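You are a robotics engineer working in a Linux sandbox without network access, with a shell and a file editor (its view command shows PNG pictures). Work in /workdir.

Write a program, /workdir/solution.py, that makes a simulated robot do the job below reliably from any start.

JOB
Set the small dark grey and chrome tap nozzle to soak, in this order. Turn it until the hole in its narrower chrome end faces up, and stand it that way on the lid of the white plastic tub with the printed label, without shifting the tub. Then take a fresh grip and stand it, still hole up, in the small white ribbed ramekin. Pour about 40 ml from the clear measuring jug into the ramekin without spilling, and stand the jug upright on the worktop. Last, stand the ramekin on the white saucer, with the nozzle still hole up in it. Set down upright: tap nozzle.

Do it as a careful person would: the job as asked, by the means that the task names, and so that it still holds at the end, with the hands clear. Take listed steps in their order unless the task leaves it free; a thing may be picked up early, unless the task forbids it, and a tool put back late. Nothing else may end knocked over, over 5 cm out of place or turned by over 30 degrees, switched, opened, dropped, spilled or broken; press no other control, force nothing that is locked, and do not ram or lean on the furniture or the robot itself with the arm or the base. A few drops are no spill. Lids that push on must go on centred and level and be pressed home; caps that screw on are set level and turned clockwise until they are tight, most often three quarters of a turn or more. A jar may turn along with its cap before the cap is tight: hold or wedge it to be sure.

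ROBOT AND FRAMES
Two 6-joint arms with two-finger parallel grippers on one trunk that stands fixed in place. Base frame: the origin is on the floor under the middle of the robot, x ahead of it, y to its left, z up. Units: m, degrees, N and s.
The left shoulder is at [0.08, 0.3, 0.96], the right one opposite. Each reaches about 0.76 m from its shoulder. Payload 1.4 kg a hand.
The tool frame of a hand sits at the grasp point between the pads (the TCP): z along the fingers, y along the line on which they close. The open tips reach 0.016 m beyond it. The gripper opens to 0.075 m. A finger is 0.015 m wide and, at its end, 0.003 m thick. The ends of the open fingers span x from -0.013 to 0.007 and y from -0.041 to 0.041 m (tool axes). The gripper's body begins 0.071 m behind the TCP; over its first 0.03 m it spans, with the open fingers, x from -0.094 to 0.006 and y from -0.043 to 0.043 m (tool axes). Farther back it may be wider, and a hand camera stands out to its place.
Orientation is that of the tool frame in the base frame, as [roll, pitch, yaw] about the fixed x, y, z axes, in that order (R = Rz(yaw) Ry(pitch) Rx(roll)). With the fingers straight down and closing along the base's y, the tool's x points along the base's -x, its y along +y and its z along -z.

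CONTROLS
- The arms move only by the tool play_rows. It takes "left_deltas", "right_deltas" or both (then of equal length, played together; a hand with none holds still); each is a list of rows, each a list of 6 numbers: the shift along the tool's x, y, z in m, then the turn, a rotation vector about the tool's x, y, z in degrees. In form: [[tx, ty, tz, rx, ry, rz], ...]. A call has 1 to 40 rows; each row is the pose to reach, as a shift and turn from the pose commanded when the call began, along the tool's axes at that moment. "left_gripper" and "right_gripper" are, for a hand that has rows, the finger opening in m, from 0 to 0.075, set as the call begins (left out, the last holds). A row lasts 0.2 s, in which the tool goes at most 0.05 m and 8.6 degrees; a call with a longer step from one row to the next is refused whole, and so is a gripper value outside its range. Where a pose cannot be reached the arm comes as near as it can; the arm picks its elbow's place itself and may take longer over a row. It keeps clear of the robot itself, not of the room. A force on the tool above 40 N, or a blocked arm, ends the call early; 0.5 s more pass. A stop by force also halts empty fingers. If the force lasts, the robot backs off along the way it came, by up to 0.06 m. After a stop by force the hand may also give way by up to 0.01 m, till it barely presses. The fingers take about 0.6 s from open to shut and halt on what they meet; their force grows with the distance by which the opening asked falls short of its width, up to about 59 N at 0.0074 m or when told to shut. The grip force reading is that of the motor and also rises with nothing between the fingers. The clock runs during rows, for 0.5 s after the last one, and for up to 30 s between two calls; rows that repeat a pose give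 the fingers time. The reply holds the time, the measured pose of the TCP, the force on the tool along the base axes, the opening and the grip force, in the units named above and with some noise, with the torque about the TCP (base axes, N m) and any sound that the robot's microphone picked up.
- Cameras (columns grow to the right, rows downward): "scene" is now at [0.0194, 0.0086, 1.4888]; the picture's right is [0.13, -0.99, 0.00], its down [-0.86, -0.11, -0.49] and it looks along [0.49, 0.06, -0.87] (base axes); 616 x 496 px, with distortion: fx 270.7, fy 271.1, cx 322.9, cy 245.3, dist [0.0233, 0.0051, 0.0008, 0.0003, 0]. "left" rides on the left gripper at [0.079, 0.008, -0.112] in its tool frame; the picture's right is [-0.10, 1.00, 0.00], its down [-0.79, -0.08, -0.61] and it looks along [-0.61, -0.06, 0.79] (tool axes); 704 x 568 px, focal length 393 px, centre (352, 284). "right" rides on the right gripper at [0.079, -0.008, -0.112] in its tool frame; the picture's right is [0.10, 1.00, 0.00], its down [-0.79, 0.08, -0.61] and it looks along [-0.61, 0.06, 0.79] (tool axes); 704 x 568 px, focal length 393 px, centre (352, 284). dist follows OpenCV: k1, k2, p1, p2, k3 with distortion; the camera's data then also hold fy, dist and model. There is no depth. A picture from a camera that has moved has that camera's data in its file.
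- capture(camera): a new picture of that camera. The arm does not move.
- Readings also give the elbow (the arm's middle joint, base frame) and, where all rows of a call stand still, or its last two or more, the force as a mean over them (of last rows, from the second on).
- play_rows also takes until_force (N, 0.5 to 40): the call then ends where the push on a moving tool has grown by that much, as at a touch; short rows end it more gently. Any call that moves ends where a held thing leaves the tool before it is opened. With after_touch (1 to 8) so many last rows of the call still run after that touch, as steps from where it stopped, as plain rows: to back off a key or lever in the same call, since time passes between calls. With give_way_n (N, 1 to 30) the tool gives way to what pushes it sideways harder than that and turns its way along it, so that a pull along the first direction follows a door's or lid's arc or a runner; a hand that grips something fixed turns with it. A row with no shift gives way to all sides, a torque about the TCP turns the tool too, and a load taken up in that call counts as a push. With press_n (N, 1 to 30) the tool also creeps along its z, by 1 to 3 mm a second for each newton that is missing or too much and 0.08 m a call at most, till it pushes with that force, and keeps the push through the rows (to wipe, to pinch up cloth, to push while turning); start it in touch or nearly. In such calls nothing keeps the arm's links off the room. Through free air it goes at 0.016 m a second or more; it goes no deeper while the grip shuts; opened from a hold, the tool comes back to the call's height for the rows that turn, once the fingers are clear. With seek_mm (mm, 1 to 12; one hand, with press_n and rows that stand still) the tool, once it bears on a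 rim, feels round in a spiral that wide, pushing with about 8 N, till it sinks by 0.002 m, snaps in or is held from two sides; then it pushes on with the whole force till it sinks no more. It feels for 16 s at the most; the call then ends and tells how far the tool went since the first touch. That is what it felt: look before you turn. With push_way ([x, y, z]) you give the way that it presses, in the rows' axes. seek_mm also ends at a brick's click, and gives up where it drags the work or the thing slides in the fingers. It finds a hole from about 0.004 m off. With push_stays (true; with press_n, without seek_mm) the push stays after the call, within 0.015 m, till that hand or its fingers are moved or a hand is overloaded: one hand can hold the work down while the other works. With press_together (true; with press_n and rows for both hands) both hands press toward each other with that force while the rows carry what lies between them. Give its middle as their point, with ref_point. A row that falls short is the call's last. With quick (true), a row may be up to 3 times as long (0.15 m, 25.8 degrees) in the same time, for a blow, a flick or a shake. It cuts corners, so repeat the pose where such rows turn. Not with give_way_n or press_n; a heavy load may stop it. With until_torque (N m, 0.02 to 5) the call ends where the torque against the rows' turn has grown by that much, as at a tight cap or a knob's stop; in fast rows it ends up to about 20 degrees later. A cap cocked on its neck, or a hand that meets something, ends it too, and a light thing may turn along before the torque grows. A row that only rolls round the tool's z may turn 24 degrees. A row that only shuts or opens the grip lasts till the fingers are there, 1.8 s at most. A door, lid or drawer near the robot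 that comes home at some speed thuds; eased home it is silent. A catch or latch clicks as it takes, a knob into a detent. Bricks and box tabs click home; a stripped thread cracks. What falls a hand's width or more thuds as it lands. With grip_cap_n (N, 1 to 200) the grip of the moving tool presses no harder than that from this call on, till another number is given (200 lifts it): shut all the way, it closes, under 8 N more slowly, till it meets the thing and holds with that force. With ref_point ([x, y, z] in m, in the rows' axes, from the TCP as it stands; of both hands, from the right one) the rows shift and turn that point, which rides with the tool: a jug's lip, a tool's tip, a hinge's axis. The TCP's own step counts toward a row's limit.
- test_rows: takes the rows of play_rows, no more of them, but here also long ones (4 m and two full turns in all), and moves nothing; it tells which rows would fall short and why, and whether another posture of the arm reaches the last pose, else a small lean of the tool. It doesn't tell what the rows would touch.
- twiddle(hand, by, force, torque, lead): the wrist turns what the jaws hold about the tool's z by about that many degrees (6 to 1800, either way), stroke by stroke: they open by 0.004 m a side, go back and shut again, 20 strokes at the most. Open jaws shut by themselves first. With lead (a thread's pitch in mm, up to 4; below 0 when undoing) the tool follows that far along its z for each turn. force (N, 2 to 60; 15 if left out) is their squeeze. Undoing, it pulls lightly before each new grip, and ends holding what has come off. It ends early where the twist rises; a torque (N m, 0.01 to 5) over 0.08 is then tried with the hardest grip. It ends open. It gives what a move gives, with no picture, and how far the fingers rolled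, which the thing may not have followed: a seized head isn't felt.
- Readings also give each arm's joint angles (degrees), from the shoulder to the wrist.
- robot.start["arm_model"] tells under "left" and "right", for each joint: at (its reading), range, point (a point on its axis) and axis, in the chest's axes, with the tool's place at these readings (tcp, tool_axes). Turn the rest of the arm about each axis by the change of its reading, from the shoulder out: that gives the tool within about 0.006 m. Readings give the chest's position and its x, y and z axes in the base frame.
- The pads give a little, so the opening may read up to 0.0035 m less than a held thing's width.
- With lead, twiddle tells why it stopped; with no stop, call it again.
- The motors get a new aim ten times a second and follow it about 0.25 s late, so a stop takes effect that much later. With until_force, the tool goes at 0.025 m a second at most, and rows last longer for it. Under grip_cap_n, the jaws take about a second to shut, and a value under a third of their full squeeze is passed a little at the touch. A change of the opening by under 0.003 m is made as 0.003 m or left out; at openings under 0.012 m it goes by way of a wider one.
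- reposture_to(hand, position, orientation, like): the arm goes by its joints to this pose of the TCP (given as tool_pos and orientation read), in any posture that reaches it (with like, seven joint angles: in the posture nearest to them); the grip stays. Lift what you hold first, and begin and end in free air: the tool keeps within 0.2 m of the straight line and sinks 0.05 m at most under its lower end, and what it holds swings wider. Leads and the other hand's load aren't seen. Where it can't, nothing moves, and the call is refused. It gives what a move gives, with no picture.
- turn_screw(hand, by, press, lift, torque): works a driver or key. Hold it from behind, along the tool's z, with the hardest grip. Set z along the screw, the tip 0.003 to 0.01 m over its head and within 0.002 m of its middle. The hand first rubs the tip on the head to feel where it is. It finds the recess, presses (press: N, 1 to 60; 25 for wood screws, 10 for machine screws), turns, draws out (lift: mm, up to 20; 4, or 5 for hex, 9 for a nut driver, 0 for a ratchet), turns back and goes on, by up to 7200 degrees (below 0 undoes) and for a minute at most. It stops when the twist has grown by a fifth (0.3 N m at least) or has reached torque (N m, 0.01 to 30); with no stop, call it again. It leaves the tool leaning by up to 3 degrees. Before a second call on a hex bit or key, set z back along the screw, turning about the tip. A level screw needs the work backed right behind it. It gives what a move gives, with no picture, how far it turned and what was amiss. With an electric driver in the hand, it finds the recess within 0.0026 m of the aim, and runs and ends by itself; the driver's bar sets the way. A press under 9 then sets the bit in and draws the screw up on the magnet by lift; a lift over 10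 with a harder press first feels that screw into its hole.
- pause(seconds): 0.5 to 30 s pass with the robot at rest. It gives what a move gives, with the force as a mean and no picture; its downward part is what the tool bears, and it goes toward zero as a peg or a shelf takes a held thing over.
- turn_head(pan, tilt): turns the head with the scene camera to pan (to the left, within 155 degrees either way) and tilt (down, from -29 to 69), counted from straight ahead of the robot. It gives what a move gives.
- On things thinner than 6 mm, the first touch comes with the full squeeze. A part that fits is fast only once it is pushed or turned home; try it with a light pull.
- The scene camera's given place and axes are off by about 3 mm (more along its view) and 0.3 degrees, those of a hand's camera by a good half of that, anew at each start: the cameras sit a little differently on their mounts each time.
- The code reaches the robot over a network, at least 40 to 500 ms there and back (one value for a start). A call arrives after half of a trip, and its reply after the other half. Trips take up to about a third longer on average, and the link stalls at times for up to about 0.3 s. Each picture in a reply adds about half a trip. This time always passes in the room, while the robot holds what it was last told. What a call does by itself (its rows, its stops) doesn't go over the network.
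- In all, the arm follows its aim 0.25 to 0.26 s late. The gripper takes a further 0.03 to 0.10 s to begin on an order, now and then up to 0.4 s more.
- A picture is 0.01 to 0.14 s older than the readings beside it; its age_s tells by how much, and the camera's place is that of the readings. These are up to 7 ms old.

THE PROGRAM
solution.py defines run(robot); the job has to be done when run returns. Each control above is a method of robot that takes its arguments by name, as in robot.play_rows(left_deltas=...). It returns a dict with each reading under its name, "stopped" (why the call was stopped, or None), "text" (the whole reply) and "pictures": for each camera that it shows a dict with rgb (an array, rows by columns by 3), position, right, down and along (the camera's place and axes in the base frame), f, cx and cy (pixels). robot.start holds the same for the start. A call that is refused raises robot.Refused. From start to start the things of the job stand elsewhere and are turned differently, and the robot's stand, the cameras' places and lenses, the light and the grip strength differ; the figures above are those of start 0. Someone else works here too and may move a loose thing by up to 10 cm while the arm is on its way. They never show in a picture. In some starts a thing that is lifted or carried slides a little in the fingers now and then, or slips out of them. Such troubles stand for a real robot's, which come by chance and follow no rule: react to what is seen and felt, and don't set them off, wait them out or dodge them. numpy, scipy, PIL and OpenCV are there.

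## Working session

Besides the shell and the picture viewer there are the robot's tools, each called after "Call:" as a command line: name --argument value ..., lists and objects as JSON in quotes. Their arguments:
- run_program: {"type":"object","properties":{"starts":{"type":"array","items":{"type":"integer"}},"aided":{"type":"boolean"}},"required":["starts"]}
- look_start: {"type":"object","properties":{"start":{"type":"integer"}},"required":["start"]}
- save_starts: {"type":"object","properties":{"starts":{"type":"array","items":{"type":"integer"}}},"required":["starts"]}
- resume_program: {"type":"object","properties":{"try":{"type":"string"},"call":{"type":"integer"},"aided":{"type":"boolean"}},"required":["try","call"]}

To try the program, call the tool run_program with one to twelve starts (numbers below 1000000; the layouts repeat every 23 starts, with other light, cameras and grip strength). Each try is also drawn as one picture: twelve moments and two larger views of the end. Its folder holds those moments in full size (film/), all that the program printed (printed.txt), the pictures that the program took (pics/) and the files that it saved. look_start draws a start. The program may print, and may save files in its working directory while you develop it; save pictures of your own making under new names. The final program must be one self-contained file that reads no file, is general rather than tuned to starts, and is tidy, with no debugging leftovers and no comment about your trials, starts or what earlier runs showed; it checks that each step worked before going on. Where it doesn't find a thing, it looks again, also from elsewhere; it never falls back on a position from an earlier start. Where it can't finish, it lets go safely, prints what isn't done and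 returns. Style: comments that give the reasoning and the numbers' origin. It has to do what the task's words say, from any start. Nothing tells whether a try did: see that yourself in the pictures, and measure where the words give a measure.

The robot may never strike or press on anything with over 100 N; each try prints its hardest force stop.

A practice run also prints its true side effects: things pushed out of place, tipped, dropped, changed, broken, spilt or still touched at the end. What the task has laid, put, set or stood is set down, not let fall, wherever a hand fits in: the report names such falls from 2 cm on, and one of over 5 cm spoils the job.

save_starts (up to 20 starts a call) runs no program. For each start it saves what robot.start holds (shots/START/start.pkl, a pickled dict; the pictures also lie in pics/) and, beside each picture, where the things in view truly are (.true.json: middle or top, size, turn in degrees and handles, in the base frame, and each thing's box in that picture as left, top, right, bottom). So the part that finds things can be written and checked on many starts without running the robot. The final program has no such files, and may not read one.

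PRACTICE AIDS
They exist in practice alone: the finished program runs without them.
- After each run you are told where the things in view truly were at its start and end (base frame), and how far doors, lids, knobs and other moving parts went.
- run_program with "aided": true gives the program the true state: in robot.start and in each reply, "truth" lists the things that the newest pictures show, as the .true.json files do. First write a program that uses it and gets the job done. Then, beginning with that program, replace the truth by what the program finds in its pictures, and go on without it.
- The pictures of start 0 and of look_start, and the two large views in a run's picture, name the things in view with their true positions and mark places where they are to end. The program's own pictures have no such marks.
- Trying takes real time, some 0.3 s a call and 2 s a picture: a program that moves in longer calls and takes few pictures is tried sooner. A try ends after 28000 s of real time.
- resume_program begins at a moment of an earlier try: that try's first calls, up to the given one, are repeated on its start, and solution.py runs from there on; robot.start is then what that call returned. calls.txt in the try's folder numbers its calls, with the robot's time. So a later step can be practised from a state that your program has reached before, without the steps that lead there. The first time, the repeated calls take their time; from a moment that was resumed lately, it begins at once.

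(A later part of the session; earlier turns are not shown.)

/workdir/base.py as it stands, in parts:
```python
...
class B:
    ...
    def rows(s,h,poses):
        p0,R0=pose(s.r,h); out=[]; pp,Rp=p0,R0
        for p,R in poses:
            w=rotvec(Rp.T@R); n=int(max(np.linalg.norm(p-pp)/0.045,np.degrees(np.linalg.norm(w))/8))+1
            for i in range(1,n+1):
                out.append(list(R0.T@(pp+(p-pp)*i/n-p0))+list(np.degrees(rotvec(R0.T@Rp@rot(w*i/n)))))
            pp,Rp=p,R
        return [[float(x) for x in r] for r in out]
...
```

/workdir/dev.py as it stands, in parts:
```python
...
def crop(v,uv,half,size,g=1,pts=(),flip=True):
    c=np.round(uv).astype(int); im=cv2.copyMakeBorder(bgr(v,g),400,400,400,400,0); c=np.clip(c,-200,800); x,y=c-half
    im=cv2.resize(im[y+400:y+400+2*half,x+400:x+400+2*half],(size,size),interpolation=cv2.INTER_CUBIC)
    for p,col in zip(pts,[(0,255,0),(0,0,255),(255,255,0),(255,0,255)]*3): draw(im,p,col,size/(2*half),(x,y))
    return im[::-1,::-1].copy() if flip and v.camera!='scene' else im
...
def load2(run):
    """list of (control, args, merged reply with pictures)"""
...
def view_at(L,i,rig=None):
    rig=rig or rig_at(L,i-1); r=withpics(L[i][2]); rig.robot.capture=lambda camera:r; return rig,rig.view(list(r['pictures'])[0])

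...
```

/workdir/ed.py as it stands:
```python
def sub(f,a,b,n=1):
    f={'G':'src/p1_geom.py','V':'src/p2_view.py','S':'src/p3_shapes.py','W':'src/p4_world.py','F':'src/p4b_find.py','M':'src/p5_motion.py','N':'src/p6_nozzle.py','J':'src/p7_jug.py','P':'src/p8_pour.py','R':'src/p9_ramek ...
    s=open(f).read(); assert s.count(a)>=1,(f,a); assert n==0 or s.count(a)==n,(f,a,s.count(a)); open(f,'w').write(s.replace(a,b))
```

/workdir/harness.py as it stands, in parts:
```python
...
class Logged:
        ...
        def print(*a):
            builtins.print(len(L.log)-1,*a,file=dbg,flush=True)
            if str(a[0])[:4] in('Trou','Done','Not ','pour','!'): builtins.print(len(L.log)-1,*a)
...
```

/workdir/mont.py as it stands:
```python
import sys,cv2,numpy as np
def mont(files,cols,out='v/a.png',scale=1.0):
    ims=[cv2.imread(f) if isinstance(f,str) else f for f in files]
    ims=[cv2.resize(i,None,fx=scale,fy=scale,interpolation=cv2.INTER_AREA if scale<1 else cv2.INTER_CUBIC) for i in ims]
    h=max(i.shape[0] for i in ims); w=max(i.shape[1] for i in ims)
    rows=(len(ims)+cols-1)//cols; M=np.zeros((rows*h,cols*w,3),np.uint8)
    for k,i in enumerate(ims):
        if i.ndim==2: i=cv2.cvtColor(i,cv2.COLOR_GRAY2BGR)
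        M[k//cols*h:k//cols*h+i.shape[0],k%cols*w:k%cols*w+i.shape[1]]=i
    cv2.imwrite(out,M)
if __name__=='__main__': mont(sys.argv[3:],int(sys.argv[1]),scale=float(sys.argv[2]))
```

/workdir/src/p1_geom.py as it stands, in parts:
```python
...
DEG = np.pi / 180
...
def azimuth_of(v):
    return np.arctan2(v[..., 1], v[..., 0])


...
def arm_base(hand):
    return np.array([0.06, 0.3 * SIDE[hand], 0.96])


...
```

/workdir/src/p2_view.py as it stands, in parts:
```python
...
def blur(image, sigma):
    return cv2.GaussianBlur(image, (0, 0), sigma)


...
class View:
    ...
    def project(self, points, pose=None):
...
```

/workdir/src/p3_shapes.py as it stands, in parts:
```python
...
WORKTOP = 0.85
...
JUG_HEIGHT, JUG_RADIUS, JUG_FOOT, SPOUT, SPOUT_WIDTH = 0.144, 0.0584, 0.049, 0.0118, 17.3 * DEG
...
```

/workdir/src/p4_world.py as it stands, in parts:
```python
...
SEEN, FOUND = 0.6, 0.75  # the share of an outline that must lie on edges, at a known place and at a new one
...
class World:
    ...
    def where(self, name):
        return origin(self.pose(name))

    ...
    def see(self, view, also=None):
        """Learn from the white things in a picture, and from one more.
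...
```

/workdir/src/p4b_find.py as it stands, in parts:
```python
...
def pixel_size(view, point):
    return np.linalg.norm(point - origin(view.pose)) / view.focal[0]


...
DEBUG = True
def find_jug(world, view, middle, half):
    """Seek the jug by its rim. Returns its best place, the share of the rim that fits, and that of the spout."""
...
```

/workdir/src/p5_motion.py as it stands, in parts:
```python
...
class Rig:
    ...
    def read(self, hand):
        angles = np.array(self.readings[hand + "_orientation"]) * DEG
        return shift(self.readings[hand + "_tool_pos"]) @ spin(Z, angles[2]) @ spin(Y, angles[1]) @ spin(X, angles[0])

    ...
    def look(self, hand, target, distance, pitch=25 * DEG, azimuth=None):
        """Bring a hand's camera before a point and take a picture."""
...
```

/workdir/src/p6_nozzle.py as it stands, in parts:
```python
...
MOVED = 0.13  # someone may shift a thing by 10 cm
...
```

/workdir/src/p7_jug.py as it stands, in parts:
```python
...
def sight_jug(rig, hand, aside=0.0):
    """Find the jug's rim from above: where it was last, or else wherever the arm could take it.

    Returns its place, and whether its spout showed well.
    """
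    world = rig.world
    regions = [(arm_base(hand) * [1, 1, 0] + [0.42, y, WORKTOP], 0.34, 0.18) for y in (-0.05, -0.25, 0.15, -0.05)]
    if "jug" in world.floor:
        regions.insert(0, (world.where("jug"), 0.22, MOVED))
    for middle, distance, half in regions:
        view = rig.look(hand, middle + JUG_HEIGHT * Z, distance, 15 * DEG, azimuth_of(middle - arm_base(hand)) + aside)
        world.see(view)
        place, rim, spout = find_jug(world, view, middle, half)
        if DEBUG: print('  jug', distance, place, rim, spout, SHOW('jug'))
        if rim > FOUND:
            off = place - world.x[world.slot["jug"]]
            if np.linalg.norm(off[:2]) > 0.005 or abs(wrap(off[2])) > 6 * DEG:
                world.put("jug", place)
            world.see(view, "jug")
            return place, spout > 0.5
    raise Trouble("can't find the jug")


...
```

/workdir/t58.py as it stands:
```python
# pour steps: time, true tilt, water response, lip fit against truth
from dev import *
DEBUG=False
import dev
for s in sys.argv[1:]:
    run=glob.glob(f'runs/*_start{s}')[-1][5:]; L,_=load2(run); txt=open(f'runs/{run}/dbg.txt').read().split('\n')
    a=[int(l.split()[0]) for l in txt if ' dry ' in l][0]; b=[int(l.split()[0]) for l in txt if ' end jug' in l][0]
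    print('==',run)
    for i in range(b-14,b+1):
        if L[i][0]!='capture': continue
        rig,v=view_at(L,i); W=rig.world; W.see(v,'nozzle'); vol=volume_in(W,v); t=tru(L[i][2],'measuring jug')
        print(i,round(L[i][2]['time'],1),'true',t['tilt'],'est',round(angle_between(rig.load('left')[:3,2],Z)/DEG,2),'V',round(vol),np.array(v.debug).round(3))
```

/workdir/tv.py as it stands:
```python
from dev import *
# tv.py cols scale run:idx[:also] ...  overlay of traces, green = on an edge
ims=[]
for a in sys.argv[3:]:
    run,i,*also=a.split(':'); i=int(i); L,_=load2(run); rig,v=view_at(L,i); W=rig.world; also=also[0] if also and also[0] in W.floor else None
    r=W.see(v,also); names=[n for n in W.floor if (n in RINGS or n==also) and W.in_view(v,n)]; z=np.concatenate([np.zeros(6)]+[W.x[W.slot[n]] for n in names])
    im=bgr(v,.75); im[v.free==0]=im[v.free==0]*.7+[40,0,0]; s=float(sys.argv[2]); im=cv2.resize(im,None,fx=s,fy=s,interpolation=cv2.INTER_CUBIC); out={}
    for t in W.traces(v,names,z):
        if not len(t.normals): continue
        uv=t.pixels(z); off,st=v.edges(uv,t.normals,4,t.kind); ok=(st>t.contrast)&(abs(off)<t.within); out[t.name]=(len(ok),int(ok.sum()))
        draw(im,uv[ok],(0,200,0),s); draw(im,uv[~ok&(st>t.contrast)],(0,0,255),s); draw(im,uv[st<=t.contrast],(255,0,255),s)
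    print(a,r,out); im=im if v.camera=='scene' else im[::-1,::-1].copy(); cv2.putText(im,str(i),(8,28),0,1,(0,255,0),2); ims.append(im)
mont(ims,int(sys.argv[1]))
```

Call:
run_program --starts '[108,110,113,101]' --aided true

```text
start 108: the program ran to its end; ended at 44 s after 20 calls; force stops 0; side effects: none; picture: runs/024_start108/film.png
truly, at the start (base frame, m): tap nozzle middle [0.555, -0.202, 0.876], turned 159.0 degrees; tub lid middle [0.457, -0.028, 0.936], turned 160.0 degrees; ramekin top [0.508, 0.109, 0.858], turned 105.0 degrees; measuring jug middle [0.479, 0.277, 0.922], turned 106.0 degrees; ramekin middle [0.508, 0.109, 0.873], turned 105.0 degrees; right worktop top [0.72, -0.05, 0.85], turned -90.0 degrees; used saucer top [0.672, 0.0, 0.856], turned -15.0 degrees; noodle bowl middle [0.55, -0.2, 0.892], turned -90.0 degrees; scouring paste tub middle [0.457, -0.028, 0.896], turned 160.0 degrees; rice bowl middle [0.52, -0.61, 0.884], turned -90.0 degrees; teaspoon middle [0.685, 0.305, 0.857], turned -68.0 degrees; top drawer middle [0.674, 0.35, 0.734], slid to 0.0 (shut 0.0, open 0.575); tumbler middle [0.715, 0.425, 0.896], turned -90.0 degrees; left food cupboard door middle [0.429, -0.151, 0.486], turned to 0.0 degrees (shut 0.0, open 108.0)
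truly, at the end (base frame, m): tap nozzle middle [0.555, -0.202, 0.876], turned 159.0 degrees; tub lid middle [0.457, -0.028, 0.936], turned 160.0 degrees; ramekin top [0.508, 0.109, 0.858], turned 105.0 degrees; measuring jug middle [0.479, 0.277, 0.922], turned 106.0 degrees; ramekin middle [0.508, 0.109, 0.873], turned 105.0 degrees; right worktop top [0.72, -0.05, 0.85], turned -90.0 degrees; used saucer top [0.672, 0.0, 0.856], turned -15.0 degrees
truly, parts that move: top drawer slides from 0 (shut) to 575 (open) mm: 0 at the start, 0 to 0 on the way, 0 at the end; left food cupboard door turns from 0 (shut) to 108 (open) degrees: 0 at the start, 0 to 0 on the way, 0 at the end

start 110: the program ran to its end; ended at 46 s after 20 calls; force stops 0; side effects: none; picture: runs/024_start110/film.png
truly, at the start (base frame, m): tap nozzle middle [0.505, -0.302, 0.876], turned 159.0 degrees; tub lid middle [0.438, -0.095, 0.936], turned -34.0 degrees; ramekin top [0.491, 0.096, 0.858], turned -85.0 degrees; measuring jug middle [0.431, 0.349, 0.922], turned 124.0 degrees; ramekin middle [0.491, 0.096, 0.873], turned -85.0 degrees; right worktop top [0.67, -0.15, 0.85], turned -90.0 degrees; used saucer top [0.63, 0.0, 0.856], turned -90.0 degrees; teaspoon middle [0.635, 0.205, 0.857], turned -68.0 degrees; noodle bowl middle [0.5, -0.3, 0.892], turned -90.0 degrees; top drawer middle [0.624, 0.25, 0.734], slid to 0.0 (shut 0.0, open 0.575); tumbler middle [0.665, 0.325, 0.896], turned -90.0 degrees; scouring paste tub middle [0.438, -0.095, 0.896], turned -34.0 degrees; saucer middle [0.63, 0.0, 0.86], turned -90.0 degrees; mug middle [0.645, 0.42, 0.897], turned 145.0 degrees; second drawer middle [0.624, 0.25, 0.6], slid to 0.0 (shut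 0.0, open 0.575); draining tray middle [0.878, 0.26, 0.856], turned -90.0 degrees
truly, at the end (base frame, m): tap nozzle middle [0.505, -0.302, 0.876], turned 159.0 degrees; tub lid middle [0.438, -0.095, 0.936], turned -34.0 degrees; ramekin top [0.491, 0.096, 0.858], turned -85.0 degrees; measuring jug middle [0.431, 0.349, 0.922], turned 124.0 degrees; ramekin middle [0.491, 0.096, 0.873], turned -85.0 degrees; right worktop top [0.67, -0.15, 0.85], turned -90.0 degrees; used saucer top [0.63, 0.0, 0.856], turned -90.0 degrees; mug middle [0.645, 0.42, 0.897], turned 145.0 degrees; tumbler middle [0.665, 0.325, 0.896], turned -90.0 degrees; sink plug middle [0.638, 0.533, 0.865], turned -90.0 degrees
truly, parts that move: top drawer slides from 0 (shut) to 575 (open) mm: 0 at the start, 0 to 0 on the way, 0 at the end; second drawer slides from 0 (shut) to 575 (open) mm: 0 at the start, 0 to 0 on the way, 0 at the end; left food cupboard door turns from 0 (shut) to 108 (open) degrees: 0 at the start, 0 to 0 on the way, 0 at the end; kettle switch turns from 0 (shut) to 14 (open) degrees: 0 at the start, 0 to 0 on the way, 0 at the end

start 113: the program ran to its end; ended at 52 s after 23 calls; force stops 0; side effects: none; picture: runs/024_start113/film.png
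truly, at the start (base frame, m): tap nozzle middle [0.505, -0.402, 0.876], turned 159.0 degrees; tub lid middle [0.378, -0.178, 0.936], turned -47.0 degrees; ramekin top [0.413, -0.032, 0.858], turned -126.0 degrees; measuring jug middle [0.452, 0.139, 0.922], turned 85.0 degrees; ramekin middle [0.413, -0.032, 0.873], turned -126.0 degrees; right worktop top [0.67, -0.25, 0.85], turned -90.0 degrees; used saucer top [0.609, -0.099, 0.856], turned -98.0 degrees; mug middle [0.645, 0.32, 0.897], turned 145.0 degrees; sink plug middle [0.638, 0.433, 0.865], turned -90.0 degrees; tumbler middle [0.665, 0.225, 0.896], turned -90.0 degrees; noodle bowl middle [0.5, -0.4, 0.892], turned -90.0 degrees; rice bowl middle [0.47, -0.81, 0.884], turned -90.0 degrees; top drawer middle [0.624, 0.15, 0.734], slid to 0.0 (shut 0.0, open 0.575); teaspoon middle [0.635, 0.105, 0.857], turned -68.0 degrees; sponge middle [0.76, 0.435, 0.866]; second drawer middle [0.624, 0.15, 0.6], slid to 0.0 (shut 0.0, open 0.575)
truly, at the end (base frame, m): tap nozzle middle [0.505, -0.402, 0.876], turned 159.0 degrees; tub lid middle [0.378, -0.178, 0.936], turned -47.0 degrees; ramekin top [0.413, -0.032, 0.858], turned -126.0 degrees; measuring jug middle [0.452, 0.139, 0.922], turned 85.0 degrees; ramekin middle [0.413, -0.032, 0.873], turned -126.0 degrees; right worktop top [0.67, -0.25, 0.85], turned -90.0 degrees; used saucer top [0.609, -0.099, 0.856], turned -98.0 degrees; mug middle [0.645, 0.32, 0.897], turned 145.0 degrees; sink plug middle [0.638, 0.433, 0.865], turned -90.0 degrees; tumbler middle [0.665, 0.225, 0.896], turned -90.0 degrees
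truly, parts that move: top drawer slides from 0 (shut) to 575 (open) mm: 0 at the start, 0 to 0 on the way, 0 at the end; second drawer slides from 0 (shut) to 575 (open) mm: 0 at the start, 0 to 0 on the way, 0 at the end; right food cupboard door turns from 0 (shut) to 108 (open) degrees: 0 at the start, 0 to 0 on the way, 0 at the end

start 101: the program ran to its end; ended at 48 s after 20 calls; force stops 0; side effects: none; picture: runs/024_start101/film.png
truly, at the start (base frame, m): tap nozzle middle [0.505, -0.302, 0.876], turned 159.0 degrees; tub lid middle [0.468, -0.109, 0.936], turned -10.0 degrees; ramekin top [0.478, 0.028, 0.858], turned 28.0 degrees; measuring jug middle [0.408, 0.275, 0.922], turned -126.0 degrees; ramekin middle [0.478, 0.028, 0.873], turned 28.0 degrees; right worktop top [0.67, -0.15, 0.85], turned -90.0 degrees; used saucer top [0.63, 0.0, 0.856], turned -90.0 degrees; tumbler middle [0.665, 0.325, 0.896], turned -90.0 degrees; teaspoon middle [0.635, 0.205, 0.857], turned -68.0 degrees; mug middle [0.645, 0.42, 0.897], turned 145.0 degrees; noodle bowl middle [0.5, -0.3, 0.892], turned -90.0 degrees; top drawer middle [0.624, 0.25, 0.734], slid to 0.0 (shut 0.0, open 0.575); scouring paste tub middle [0.468, -0.109, 0.896], turned -10.0 degrees; sink plug middle [0.638, 0.533, 0.865], turned -90.0 degrees; second drawer middle [0.624, 0.25, 0.6], slid to 0.0 (shut 0.0, open 0.575); saucer middle [0.63, 0.0, 0.86], turned -90.0 degrees
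truly, at the end (base frame, m): tap nozzle middle [0.505, -0.302, 0.876], turned 159.0 degrees; tub lid middle [0.468, -0.109, 0.936], turned -10.0 degrees; ramekin top [0.478, 0.028, 0.858], turned 28.0 degrees; measuring jug middle [0.408, 0.275, 0.922], turned -126.0 degrees; ramekin middle [0.478, 0.028, 0.873], turned 28.0 degrees; right worktop top [0.67, -0.15, 0.85], turned -90.0 degrees; used saucer top [0.63, 0.0, 0.856], turned -90.0 degrees; mug middle [0.645, 0.42, 0.897], turned 145.0 degrees; tumbler middle [0.665, 0.325, 0.896], turned -90.0 degrees; sink plug middle [0.638, 0.533, 0.865], turned -90.0 degrees
truly, parts that move: top drawer slides from 0 (shut) to 575 (open) mm: 0 at the start, 0 to 0 on the way, 0 at the end; second drawer slides from 0 (shut) to 575 (open) mm: 0 at the start, 0 to 0 on the way, 0 at the end; left food cupboard door turns from 0 (shut) to 108 (open) degrees: 0 at the start, 0 to 0 on the way, 0 at the end; kettle switch turns from 0 (shut) to 14 (open) degrees: 0 at the start, 0 to 0 on the way, 0 at the end
```

```bash
cd /workdir && cat runs/024*/dbg.txt; python3 tv.py 4 .55 024_start108:14 024_start110:14 024_start113:14 024_start101:14 024_start108:17 024_start110:17 024_start108:20 024_start110:20
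```

```text
14   jug 0.34 [ 0.4168  0.288  -2.1941] 0.9587628865979382 0.9333333333333333 jug:[0.408, 0.275, 0.922] y-126 t0
17   tile -0.25 (array([0.6305, 0.1639, 0.7022]), 0.4166666666666667, np.float64(0.8))
20   tile 0.15 (array([ 0.4173,  0.2883, -2.2822]), 0.7375, np.float64(0.5333333333333333))
14   jug 0.34 [0.4895 0.2639 1.9084] 0.775 1.0 jug:[0.479, 0.277, 0.922] y106 t0
17   tile -0.25 (array([ 0.6069,  0.1984, -2.2615]), 0.3333333333333333, np.float64(0.8))
20   tile 0.15 (array([ 0.6595,  0.4109, -2.285 ]), 0.6371681415929203, np.float64(0.6666666666666666))
14   jug 0.34 [0.4379 0.3381 2.1522] 0.9833333333333333 1.0 jug:[0.431, 0.349, 0.922] y124 t0
17   tile -0.25 (array([ 0.6271,  0.1644, -2.2414]), 0.4583333333333333, np.float64(0.7333333333333333))
20   tile 0.15 (array([0.4371, 0.3406, 2.1603]), 0.9051724137931034, np.float64(0.9333333333333333))
14   jug 0.34 [ 0.4485  0.1222 -2.3755] 0.575 0.26666666666666666 jug:[0.452, 0.139, 0.922] y85 t0
17   jug 0.34 [0.4481 0.1224 1.5888] 0.7938144329896907 0.4 jug:[0.452, 0.139, 0.922] y85 t0
20   tile -0.25 (array([0.4483, 0.1223, 1.5763]), 0.71875, np.float64(0.5333333333333333))
23   tile 0.15 (array([0.5741, 0.5025, 0.851 ]), 0.4083333333333333, np.float64(0.6))
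024_start108:14 {'bowl': True, 'saucer': True, 'tub': True, 'ramekin': True} {'bowl': (40, 39), 'saucer': (65, 65), 'tub': (67, 67), 'ramekin': (79, 79)}
024_start110:14 {'saucer': True, 'tub': True, 'ramekin': True} {'saucer': (72, 72), 'tub': (40, 39), 'ramekin': (83, 83)}
024_start113:14 {'saucer': True, 'ramekin': True} {'saucer': (78, 78), 'ramekin': (34, 34)}
024_start101:14 {'saucer': True, 'tub': True, 'ramekin': True} {'saucer': (65, 65), 'tub': (50, 50), 'ramekin': (79, 79)}
024_start108:17 {'bowl': True, 'saucer': True, 'tub': True, 'ramekin': True} {'bowl': (82, 77), 'saucer': (72, 72), 'tub': (59, 58), 'ramekin': (47, 47)}
024_start110:17 {'bowl': True, 'saucer': True, 'tub': True, 'ramekin': True} {'bowl': (86, 77), 'saucer': (78, 78), 'tub': (76, 75), 'ramekin': (47, 47)}
024_start108:20 {} {}
024_start110:20 {} {}
```

View /workdir/v/a.png

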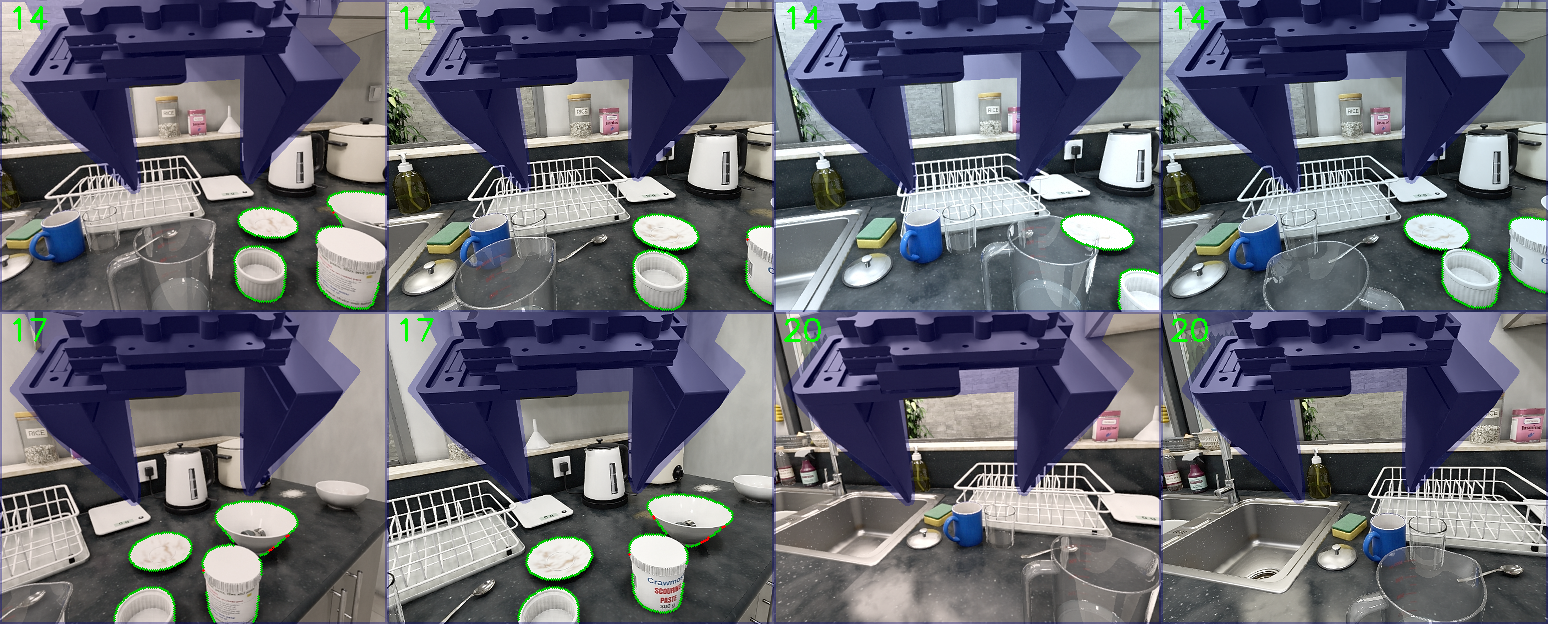

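```bash
cd /workdir && cat > x.py <<'EOF'
from ed import sub
s=open('src/p7_jug.py').read()
a=s.index('    regions = [(arm_base(hand)'); b=s.index("        if rim > FOUND:")
s=s[:a]+'''
    def best_fit(middle, distance, half):
        view = rig.look(hand, middle + JUG_HEIGHT * Z, distance, 15 * DEG, azimuth_of(middle - arm_base(hand)) + aside)
        world.see(view)
        return view, *find_jug(world, view, middle, half)

    def guesses():
        if "jug" in world.floor:
            yield world.where("jug")
        for y in (-0.05, -0.25, 0.15):  # from far off the rim is too faint to be sure of
            _, place, rim, _ = best_fit(arm_base(hand) * [1, 1, 0] + [0.42, y, WORKTOP], 0.32, 0.16)
            if DEBUG: print('  jug?', place, rim)
            if rim > 0.45:
                yield np.append(place[:2], WORKTOP)

    for guess in guesses():
        view, place, rim, spout = best_fit(guess, 0.22, MOVED)
        if DEBUG: print('  jug', place, rim, spout, SHOW('jug'))
'''+s[b:]
open('src/p7_jug.py','w').write(s)
EOF
python3 x.py; sed -n 1,200p runs/023_start111/dbg.txt | cut -c1-170 | sed -n 28,100p
```

```text
82 turn -100.0 1 24.0 105.0 0.6277101484980813 1.0 51.97948118931619
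87   at [-0.7006  0.4409 -0.4293] [0.1897 0.2476 0.2937] [0.488  0.2779 0.85  ] jug:[0.5, 0.263, 0.922] y-60 t0
88 gap 0.0027 jug:[0.502, 0.264, 0.924] y-59 t1
94    press [-0.9432 -0.4944  3.1836] 3.9
96 stood [0.4871 0.2774 0.8532] 0.06303384018842245 jug:[0.505, 0.286, 0.922] y46 t0
100   jug [0.4893 0.2777] 46.37379286341625 0.9666666666666667 0.8666666666666667 jug:[0.505, 0.286, 0.922] y46 t0
103   jug [0.4898 0.2771] 46.0176435402146 0.9583333333333334 0.8 jug:[0.505, 0.286, 0.922] y46 t0
106   confirm jug left {} [0. 0.]
109   at [ 0.6959  0.3961 -0.0145] [-0.0391 -0.08    0.1063] [0.4903 0.2777 0.85  ] jug:[0.505, 0.286, 0.922] y46 t0
110 gap 0.0095 jug:[0.504, 0.285, 0.923] y46 t0
120   hold jug [-1.0778 -3.2767  0.8363] [-0.1703 -0.094   1.6233] 0.81
122    dry [12.     0.008 24.    24.     0.005] jug true-est [ 1. -1. -1.] tilt 48 est 48.3
166    t341.4 tilt 70.0 5.6 ml flow 1.5 [13.25   0.035 26.    25.     0.009]
168    t343.2 tilt 71.0 12.3 ml flow 3.7 [15.     0.04  30.    25.     0.014]
170    t345.0 tilt 71.9 25.7 ml flow 7.5 [18.5    0.06  35.    25.     0.013]
172    t346.8 tilt 71.9 36.3 ml flow 5.9 [21.25   0.066 36.    25.     0.014]
175    halt 44.928000000000054
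175    end jug true-est [ 0. -2.  2.] tilt 67 est 66.7
184    press [ 2.5262 -1.8342 14.1091] 13.2
184 Trouble (pour 40 ml into the ramekin and stand the jug up): something is in the jug's way.
191    press [-0.1235 -0.348  13.5368] 13.1
191 Trouble in letting go: something is in the jug's way.
196    press [ 0.774  -1.2234 12.8625] 13.0
196 Trouble in letting go: something is in the jug's way.
201    press [ 1.9537 -0.9099 12.2887] 11.4
203 stood [0.4922 0.2768 0.8623] 0.9336140773568196 jug:[0.504, 0.29, 0.922] y43 t0
208 nozzle ramekin [0.5172 0.0455 0.858 ] [(1.0, array([ 0.5191,  0.0479, -0.    ])), (0.6, array([0.4992, 0.0441, 1.1507]))] nozzle:[0.522, 0.046, 0.887] y-63 t0
209 poured 45.888000000000055 jug:[0.504, 0.29, 0.922] y43 t0
212 jug [0.4891 0.2818 0.6864] 0.975 0.8666666666666667 jug:[0.504, 0.29, 0.922] y43 t0
218 nozzle ramekin [0.5172 0.0454 0.858 ] [(1.0, array([ 0.5192,  0.0479, -0.    ])), (0.67, array([0.5322, 0.053 , 1.4634]))] nozzle:[0.522, 0.046, 0.887] y-63 t0
218 volume 45.888000000000055 [23.75   0.1   39.    26.     0.017]
218 ramekin right -1 p60 turn 0 take 0.46 put 0.60 short 0.0 cost 204 top 0.121 room 0.009 ease 11.3
218 ramekin right 1 p60 turn 6 take 0.46 put 0.60 short 0.0 cost 230 top 0.119 room 0.009 ease 11.8
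225   at [ 0.537   0.5415 -0.7973] [-0.0124  0.0681  0.0621] [0.5172 0.0454 0.85  ] ramekin:[0.52, 0.043, 0.873] y58 t0
226 gap 0.0087 ramekin:[0.52, 0.044, 0.873] y58 t0
235    press [-1.6826  0.0788  5.2867] 6.6
237 stood [ 0.6957 -0.0541  0.8613] 0.2726940706736889 ramekin:[0.696, -0.053, 0.882] y59 t4
237    withdraw 2 [8 8 8 8 8] [0.8665 3.5    4.     4.     4.    ]
238 left ramekin:[0.696, -0.053, 0.882] y59 t4 saucer:[0.699, -0.057, 0.86] y-88 t0 nozzle:[0.699, -0.052, 0.896] y-63 t4
241 nozzle saucer [ 0.6973 -0.0543  0.856 ] [(0.25, array([ 0.7444, -0.022 , -0.0008])), (0.25, array([ 0.7429, -0.0221,  2.9414]))] nozzle:[0.701, -0.053, 0.895] y-61 t4
244 nozzle saucer [ 0.6973 -0.0543  0.856 ] [(0.33, array([ 0.741 , -0.0228, -0.0006])), (0.22, array([ 0.742 , -0.0208,  2.7186]))] nozzle:[0.701, -0.053, 0.895] y-61 t4
247 nozzle ramekin [ 0.6978 -0.0508  0.864 ] [(0.9, array([ 0.7084, -0.0505, -0.    ])), (0.68, array([ 0.7093, -0.0407,  1.6581]))] nozzle:[0.701, -0.053, 0.895] y-61 t4
247 volume 48.76800000000006 [24.5    0.09  15.     0.     0.005] [0.4098 3.4829 6.    ]
248 Done.
```

```bash
cd /workdir && cat sl.py sl2.py; python3 sl.py 023_start109 023_start111 023_start115 | cut -c1-200; cat t42.py
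```

```text
# sl.py run... : how held things move in the hand (true centre in the estimated tool frame)
from dev import *
for run in sys.argv[1:]:
  for d in sorted(glob.glob(f'runs/{run}*')):
    L,_=load2(d[5:]); cur={}; out=[]
    for i,(n,kw,r) in enumerate(L[:-1]):
        s=L[i+1][2].get('state')
        if not s or 'truth' not in r: continue
        st=pickle.loads(s)
        for h in SIDE:
            if h in st['held']:
                name=st['held'][h][0]
                if h not in cur:
                    W=World.__new__(World); W.__dict__.update(st['world']); cur[h]=(name,W,[])
                t=tru(r,NAMES[name])
                if t and n=='play_rows':
                    T=cur[h][1].arm(h,readq(r,h))[0]; cur[h][2].append((i,carry(inverse(T),[t['centre']])[0]*1e3))
            elif h in cur:
                name,_,p=cur.pop(h)
                if len(p)>2:
                    P=np.array([x for _,x in p]); j=np.linalg.norm(np.diff(P,axis=0),axis=1); k=j.argmax()
                    out.append(f"{name[:3]} {p[0][0]}-{p[-1][0]} tot{(P[-1]-P[0]).round().astype(int)} max{(P[k+1]-P[k]).round().astype(int)}@{p[k+1][0]}")
    print(d[5:]); print('   '+'\n   '.join(out))
# sl2.py run a b hand name: true centre in the tool frame and true-vs-estimated tilt
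from dev import *
run,a,b,h,name=sys.argv[1],int(sys.argv[2]),int(sys.argv[3]),sys.argv[4],sys.argv[5]
L,_=load2(run); W=None
for i in range(a,b+1):
    n,kw,r=L[i]
    if n!='play_rows' or h+'_deltas' not in kw: continue
    rig=rig_at(L,i); W=W or rig.world; t=tru(r,NAMES[name])
    if not t: continue
    T=W.arm(h,readq(r,h))[0]; s=''
    if h in rig.held:
        E=T@rig.held[h][1]; s=f"est tilt {angle_between(E[:3,2],Z)/DEG:.0f} y{azimuth_of(E[:3,0])/DEG:.0f}"
    print(i,len(kw[h+'_deltas']),round(r['time']),(carry(inverse(T),[t['centre']])[0]*1e3).round().astype(int),'z',t['centre'][2],'t',t['tilt'],'y',t['yaw'],s,r[h+'_finger_gap'],r[h+'_gripper_force'])
023_start109
   noz 25-36 tot[-4  3 12] max[-1  3  9]@27
   noz 55-63 tot[ 3  1 -1] max[4 0 0]@57
   jug 95-101 tot[-1  1  3] max[-2  3  3]@97
   jug 122-193 tot[ 7  1 18] max[ 4 -2 14]@187
   ram 215-225 tot[6 3 0] max[2 4 0]@218
023_start111
   noz 24-34 tot[-3  1  4] max[-1  2  2]@26
   noz 53-62 tot[ 1 -1  1] max[-1  1  0]@60
   jug 88-93 tot[  0 -10   3] max[ 0 -7  1]@90
   jug 110-200 tot[13  1  2] max[6 0 2]@176
   ram 226-234 tot[7 1 2] max[3 1 1]@227
023_start115
   noz 42-52 tot[ 3  0 17] max[ 1 -1 18]@43
   noz 73-81 tot[1 1 0] max[2 1 2]@75
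   jug 110-116 tot[ 3 -8 -1] max[ 4 -8 -1]@112
   jug 137-206 tot[20  2  5] max[18 -6  4]@142
   ram 228-237 tot[3 1 1] max[2 1 1]@229
import numpy as np
rng=np.random.default_rng(0)
def sim(step0,gain,extra,goal,low):
    on=rng.uniform(60,70); k=rng.uniform(.035,.075); slope=rng.uniform(12,18); rtt=rng.uniform(.05,.65); cpu=rng.uniform(.2,.6); seen=rng.uniform(5,14)
    S=dict(t=0.,th=56.,V=0.)
    def adv(T,th=None,dur=.2,delay=.25):
        a=S['th']; n=int(T/.02)
        for i in range(n):
            if th is not None: S['th']=a+(th-a)*np.clip((i*.02-delay)/dur,0,1)
            S['V']+=k*max((S['th']-on)*slope-S['V'],0)**1.5*.02
        S['t']+=n*.02
    tilt=56;V=0;t0=0;n=0;flow=0;tops=-1
    while V<low:
      tops+=1; rise=0; first=True
      while V+gain*rise<goal:
        st=np.clip((40+extra-V-(flow/.05)**(2/3))/15,0,step0); adv(cpu+rtt/2)
        if st>.3: tilt+=st
        if st>.3 or first: adv(.7+.4*first,tilt+rng.normal(0,.2),.2+.4*first)
        else: adv(.5)
        first=False
        t=S['t']; adv(max(rtt-.07,0)); m=S['V']+rng.normal(0,1.5) if S['V']>seen else 0; adv(rtt+.07)
        rise=max(m-V,0)*(1 if V else .6); flow=rise/(t-t0); t0=t; V=m; n+=1
      adv(cpu+rtt/2); adv(2,tilt-6,.6); V=S['V']+rng.normal(0,.7); t0=S['t']
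    return S['V'],n,tops
for a in [(.9,.9,5,40,0.1),(.9,.9,5,40,35),(.9,.9,5,39,35),(.9,.9,3,39,34),(1.2,.9,3,39,34),(.9,1,5,39,34)]:
    r=np.array([sim(*a) for _ in range(400)]); print(a,np.percentile(r[:,0],[0,2,16,50,84,98,100]).round(1),r[:,1:].mean(0).round(2))
```

```bash
cd /workdir && python3 sl2.py 023_start109 122 195 left jug | awk 'NR<6||NR>22'; sed -n 30,70p runs/023_start109/dbg.txt | cut -c1-150; python3 sl2.py 023_start115 137 150 left jug
```

```text
122 2 256 [-11 -80   5] z 0.923 t 0 y 161.0 est tilt 0 y161 0.0095 50.2
126 14 268 [ -8 -79   7] z 0.937 t 2 y 161.0 est tilt 0 y161 0.0095 50.3
127 40 290 [ -6 -82   9] z 0.938 t 3 y 52.0 est tilt 1 y55 0.0095 50.1
130 21 296 [ -6 -81   8] z 0.961 t 50 y 50.0 est tilt 48 y54 0.0095 49.9
133 3 300 [ -7 -82   8] z 0.964 t 49 y 52.0 est tilt 48 y55 0.0095 50.0
168 3 328 [ -5 -79  15] z 0.966 t 66 y 53.0 est tilt 66 y53 0.0089 50.0
170 3 330 [ -5 -79  15] z 0.971 t 67 y 54.0 est tilt 67 y55 0.0089 49.8
172 3 332 [ -4 -80  14] z 0.973 t 69 y 54.0 est tilt 68 y54 0.0089 50.0
174 1 333 [ -5 -80  15] z 0.975 t 69 y 54.0 est tilt 69 y54 0.0089 49.8
176 1 334 [ -6 -80  15] z 0.975 t 71 y 54.0 est tilt 70 y54 0.0089 50.5
178 1 336 [ -5 -79  14] z 0.976 t 71 y 53.0 est tilt 71 y54 0.0089 50.2
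180 1 337 [ -5 -79  15] z 0.98 t 73 y 55.0 est tilt 72 y54 0.0089 50.2
182 1 338 [ -5 -79  14] z 0.982 t 73 y 55.0 est tilt 73 y55 0.0089 49.8
184 3 340 [ -6 -80  14] z 0.974 t 69 y 56.0 est tilt 68 y56 0.0089 49.7
187 27 348 [ -1 -83  28] z 0.929 t 4 y 57.0 est tilt 1 y54 0.0081 50.0
188 40 370 [ -1 -78  26] z 0.929 t 5 y 164.0 est tilt 1 y161 0.0081 50.2
189 1 371 [ -1 -78  27] z 0.931 t 5 y 165.0 est tilt 1 y161 0.0081 50.2
190 7 373 [ -1 -79  26] z 0.927 t 4 y 164.0 est tilt 1 y161 0.0081 50.1
191 3 374 [  0 -78  25] z 0.926 t 4 y 165.0 est tilt 1 y161 0.0081 50.6
192 3 376 [ -2 -79  25] z 0.926 t 4 y 165.0 est tilt 1 y161 0.0081 50.1
193 7 378 [ -4 -79  23] z 0.922 t 0 y 164.0 est tilt 2 y162 0.0078 50.3
194 5 379 [ -5 -79  22] z 0.924 t 1 y 164.0  0.0078 50.2
195 3 380 [ -5 -79  22] z 0.924 t 1 y 164.0  0.0078 50.0
86 turn 40.0 1 40.0 -110.0 0.653844809529273 1.0 60.13155938782035
94   at [ 0.929  -0.4623 -0.0178] [-0.123   0.01   -0.0701] [0.5283 0.3056 0.85  ] jug:[0.531, 0.289, 0.922] y-89 t0
95 gap 0.0046 jug:[0.53, 0.291, 0.924] y-89 t1
102    press [ 2.2104 -0.2844  3.4964] 2.7
104 stood [0.5305 0.3053 0.8535] 0.4271673027777296 jug:[0.516, 0.306, 0.922] y161 t0
108   jug [0.5273 0.3019] 157.49661585432372 0.7833333333333333 0.4 jug:[0.516, 0.306, 0.922] y161 t0
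111   jug [0.5267 0.3025] 161.93894884780988 0.9 0.6 jug:[0.516, 0.306, 0.922] y161 t0
114   jug [0.5268 0.3028] 161.3443449805001 0.8416666666666667 0.7333333333333333 jug:[0.516, 0.306, 0.922] y161 t0
117   confirm jug left {} [0. 0.]
118   confirm jug scene {'bowl': True, 'saucer': True, 'tub': True, 'ramekin': True} [ 0.1539 -0.0462]
121   at [-0.4246  0.7928  0.1008] [0.0171 0.3059 0.0422] [0.5269 0.3028 0.85  ] jug:[0.516, 0.306, 0.922] y161 t0
122 gap 0.0095 jug:[0.515, 0.306, 0.923] y161 t0
132   hold jug [ 2.6222 -1.4842 -0.2849] [0.1383 0.8698 1.9319] 0.77
133    dry [12.     0.012 29.    30.     0.004] jug true-est [-2. -1. -2.] tilt 49 est 48.2
181    t337.1 tilt 72.0 10.4 ml flow 4.8 [14.5    0.034 32.    31.     0.012]
183    t338.5 tilt 72.8 26.7 ml flow 11.7 [18.75   0.051 38.    31.     0.016]
186    halt 38.20800000000005
186    end jug true-est [ 5. -0. -2.] tilt 69 est 68.1
194    press [3.0637 2.4381 9.4284] 8.7
196 stood [0.53   0.3052 0.8594] 0.971178628691258 jug:[0.519, 0.323, 0.922] y164 t0
198 poured 38.20800000000005 jug:[0.519, 0.323, 0.922] y164 t0
201 jug [ 0.5303  0.3213 -1.5414] 0.8166666666666667 0.6 jug:[0.519, 0.323, 0.922] y164 t0
207 nozzle ramekin [0.4205 0.0447 0.858 ] [(0.97, array([ 0.4251,  0.0484, -0.    ])), (0.7, array([0.4263, 0.0578, 0.2852]))] nozzle:[0.427, 0.046, 0
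207 volume 40.12800000000005 [22.25   0.087 38.    38.     0.008]
207 ramekin right -1 p60 turn 0 take 0.46 put 0.47 short 0.0 cost 16 top 0.034 room 0.007 ease 16.6
207 ramekin right 1 p60 turn 0 take 0.46 put 0.68 short 0.0 cost 33 top 0.044 room 0.013 ease 10.2
214   at [0.0992 0.0114 0.1398] [-0.2044 -0.0245  0.0145] [0.4205 0.0447 0.85  ] ramekin:[0.423, 0.042, 0.873] y169 t0
215 gap 0.0089 ramekin:[0.422, 0.045, 0.873] y169 t0
226    press [-0.1409 -0.2515 -0.1796] 0.9
228 stood [ 0.7066 -0.053   0.8558] 0.15232947809418845 ramekin:[0.709, -0.054, 0.879] y169 t0
228    withdraw 4 [8 8 8 8 8] [-5.875  -3.75   -2.0955  1.8257  4.    ]
229 left ramekin:[0.709, -0.054, 0.879] y169 t0 saucer:[0.709, -0.055, 0.86] y4 t0 nozzle:[0.714, -0.051, 0.893] y-57 t0
232 nozzle saucer [ 0.7068 -0.0528  0.856 ] [(0.19, array([ 0.7359, -0.0391,  0.    ])), (0.22, array([ 0.7512, -0.0197, -0.5433]))] nozzle:[0.714, -0
235 nozzle saucer [ 0.7068 -0.0529  0.856 ] [(0.31, array([ 0.7344, -0.0413, -0.0022])), (0.36, array([ 0.7614, -0.0449,  1.4009]))] nozzle:[0.714, -0
238 nozzle ramekin [ 0.707  -0.0519  0.864 ] [(0.65, array([ 0.7165, -0.0524,  0.    ])), (0.5, array([ 0.7   , -0.038 , -0.2611]))] nozzle:[0.714, -0
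241 nozzle ramekin [ 0.707 -0.052  0.864] [(0.65, array([ 0.7111, -0.048 , -0.    ])), (0.6, array([ 0.6885, -0.0388, -0.5681]))] nozzle:[0.714, -0.05
244 nozzle tub [ 0.5315 -0.1296  0.945 ] [(0.35, array([ 0.5648, -0.1234, -0.0053])), (0.0, None)] nozzle:[0.714, -0.051, 0.893] y-57 t0
247 nozzle tub [ 0.5315 -0.1296  0.945 ] [(0.0, None), (0.0, None)] nozzle:[0.714, -0.051, 0.893] y-57 t0
250 nozzle None [ 0.5712 -0.0494  0.85  ] [(0.24, array([0.6608, 0.0216, 0.0024])), (0.0, None)] nozzle:[0.714, -0.051, 0.893] y-57 t0
253 nozzle None [ 0.5712 -0.1894  0.85  ] [(0.25, array([ 0.5473, -0.1877,  0.014 ])), (0.41, array([ 0.5083, -0.1279,  1.4233]))] nozzle:[0.714, -0.0
256 nozzle None [0.5712 0.0906 0.85  ] [(0.33, array([0.633 , 0.0988, 0.0002])), (0.44, array([0.6587, 0.1647, 2.8556]))] nozzle:[0.714, -0.051, 0.893
137 2 282 [ -8 -76   3] z 0.923 t 1 y 129.0 est tilt 0 y129 0.0095 59.3
141 17 296 [ -5 -77   3] z 0.938 t 1 y 129.0 est tilt 0 y129 0.0095 59.3
142 38 316 [ 13 -83   7] z 0.926 t 3 y 27.0 est tilt 0 y30 0.0095 58.8
145 21 323 [  9 -83   6] z 0.951 t 49 y 24.0 est tilt 48 y30 0.0095 59.0
148 7 327 [  9 -83   6] z 0.962 t 48 y 26.0 est tilt 48 y30 0.0095 58.5
149 1 328 [  9 -82   5] z 0.964 t 49 y 26.0 est tilt 49 y30 0.0095 59.3
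```

```bash
cd /workdir && python3 t58.py 107 113; cat t51.py
```

```text
== 023_start107
159 316.2 true 65 est 63.84 V 0 [12.     0.017 31.    31.     0.005]
161 317.9 true 66 est 65.06 V 0 [13.25   0.012 33.    32.     0.003]
163 320.3 true 67 est 65.88 V 0 [12.25   0.015 30.    32.     0.005]
165 322.1 true 68 est 67.09 V 0 [16.75   0.014 37.    31.     0.011]
167 324.1 true 69 est 68.06 V 0 [18.25   0.025 38.    31.     0.013]
169 326.1 true 70 est 68.89 V 41 [22.5    0.037 38.    31.     0.019]
172 329.6 true 65 est 64.08 V 51 [25.     0.037 37.    32.     0.015]
from dev import *
ims=[]
for a in sys.argv[2:]:
  run,idx=a.split(':'); L,_=load2(glob.glob(f'runs/*_start{run}')[-1][5:] if '_' not in run else run)
  for i in map(int,idx.split(',')):
    rig,v=view_at(L,i); W=rig.world; W.see(v); c=W.where('ramekin')+.045*Z
    pts=[v.project(carry(rig.load('left'),[LIP]))] if 'left' in rig.held else []
    im=crop(v,v.project(c[None])[0],int(.065/pixel_size(v,c)),400,.7,pts); cv2.putText(im,f'{run[-3:]}:{i}',(8,28),0,.8,(0,255,0),2); ims.append(im)
mont(ims,int(sys.argv[1]))Traceback (most recent call last):
  File "/workdir/t58.py", line 7, in <module>
    a=[int(l.split()[0]) for l in txt if ' dry ' in l][0]; b=[int(l.split()[0]) for l in txt if ' end jug' in l][0]
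      ~~~~~~~~~~~~~~~~~~~~~~~~~~~~~~~~~~~~~~~~~~~~~~~~^^^
IndexError: list index out of range
```

```bash
cd /workdir && mkdir -p runs_x && mv runs/024* runs_x/ && python3 t58.py 113; cat > t65.py <<'EOF'
# pour pictures: picture, tint, and tint/brightness change against the dry one
from dev import *
run=glob.glob(f'runs/*_start{sys.argv[1]}')[-1][5:]; L,_=load2(run); I=list(map(int,sys.argv[2].split(','))); rows=[[],[],[]]
for i in I:
    rig,v=view_at(L,i); W=rig.world; W.see(v,'nozzle'); c=W.where('ramekin')+.035*Z; uv=v.project(c[None])[0]; h=int(.055/pixel_size(v,c))
    lg=np.log(blur(v.rgb,1)+5)
    if i==I[0]: ref=lg
    rows[0].append(crop(v,uv,h,300,1)); cv2.putText(rows[0][-1],str(i),(8,28),0,.8,(0,255,0),2)
    d=lg-ref; u=copy(v); u.rgb=np.clip(128+(d[...,2]-d[...,0])[...,None]*np.ones(3)*1500,0,255); rows[1].append(crop(u,uv,h,300,1))
    u.rgb=np.clip(128+d.mean(2)[...,None]*np.ones(3)*600,0,255); rows[2].append(crop(u,uv,h,300,1))
mont(sum(rows,[]),len(I))
EOF
python3 t65.py 107 161,163,165,167,169,172
```

```text
== 023_start113
168 370.4 true 67 est 65.98 V 0 [38.     0.008 21.    31.     0.006]
170 372.4 true 68 est 67.31 V 0 [12.5    0.012 30.    30.     0.006]
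172 374.2 true 69 est 67.98 V 0 [12.5    0.02  30.    31.     0.006]
174 376.2 true 70 est 69.09 V 0 [15.25   0.027 34.    30.     0.007]
176 378.5 true 71 est 70.06 V 7 [13.75   0.034 32.    31.     0.03 ]
178 380.8 true 72 est 70.8 V 39 [22.     0.042 38.    31.     0.027]
181 384.8 true 67 est 66.17 V 49 [24.5    0.051 38.    31.     0.025]
```

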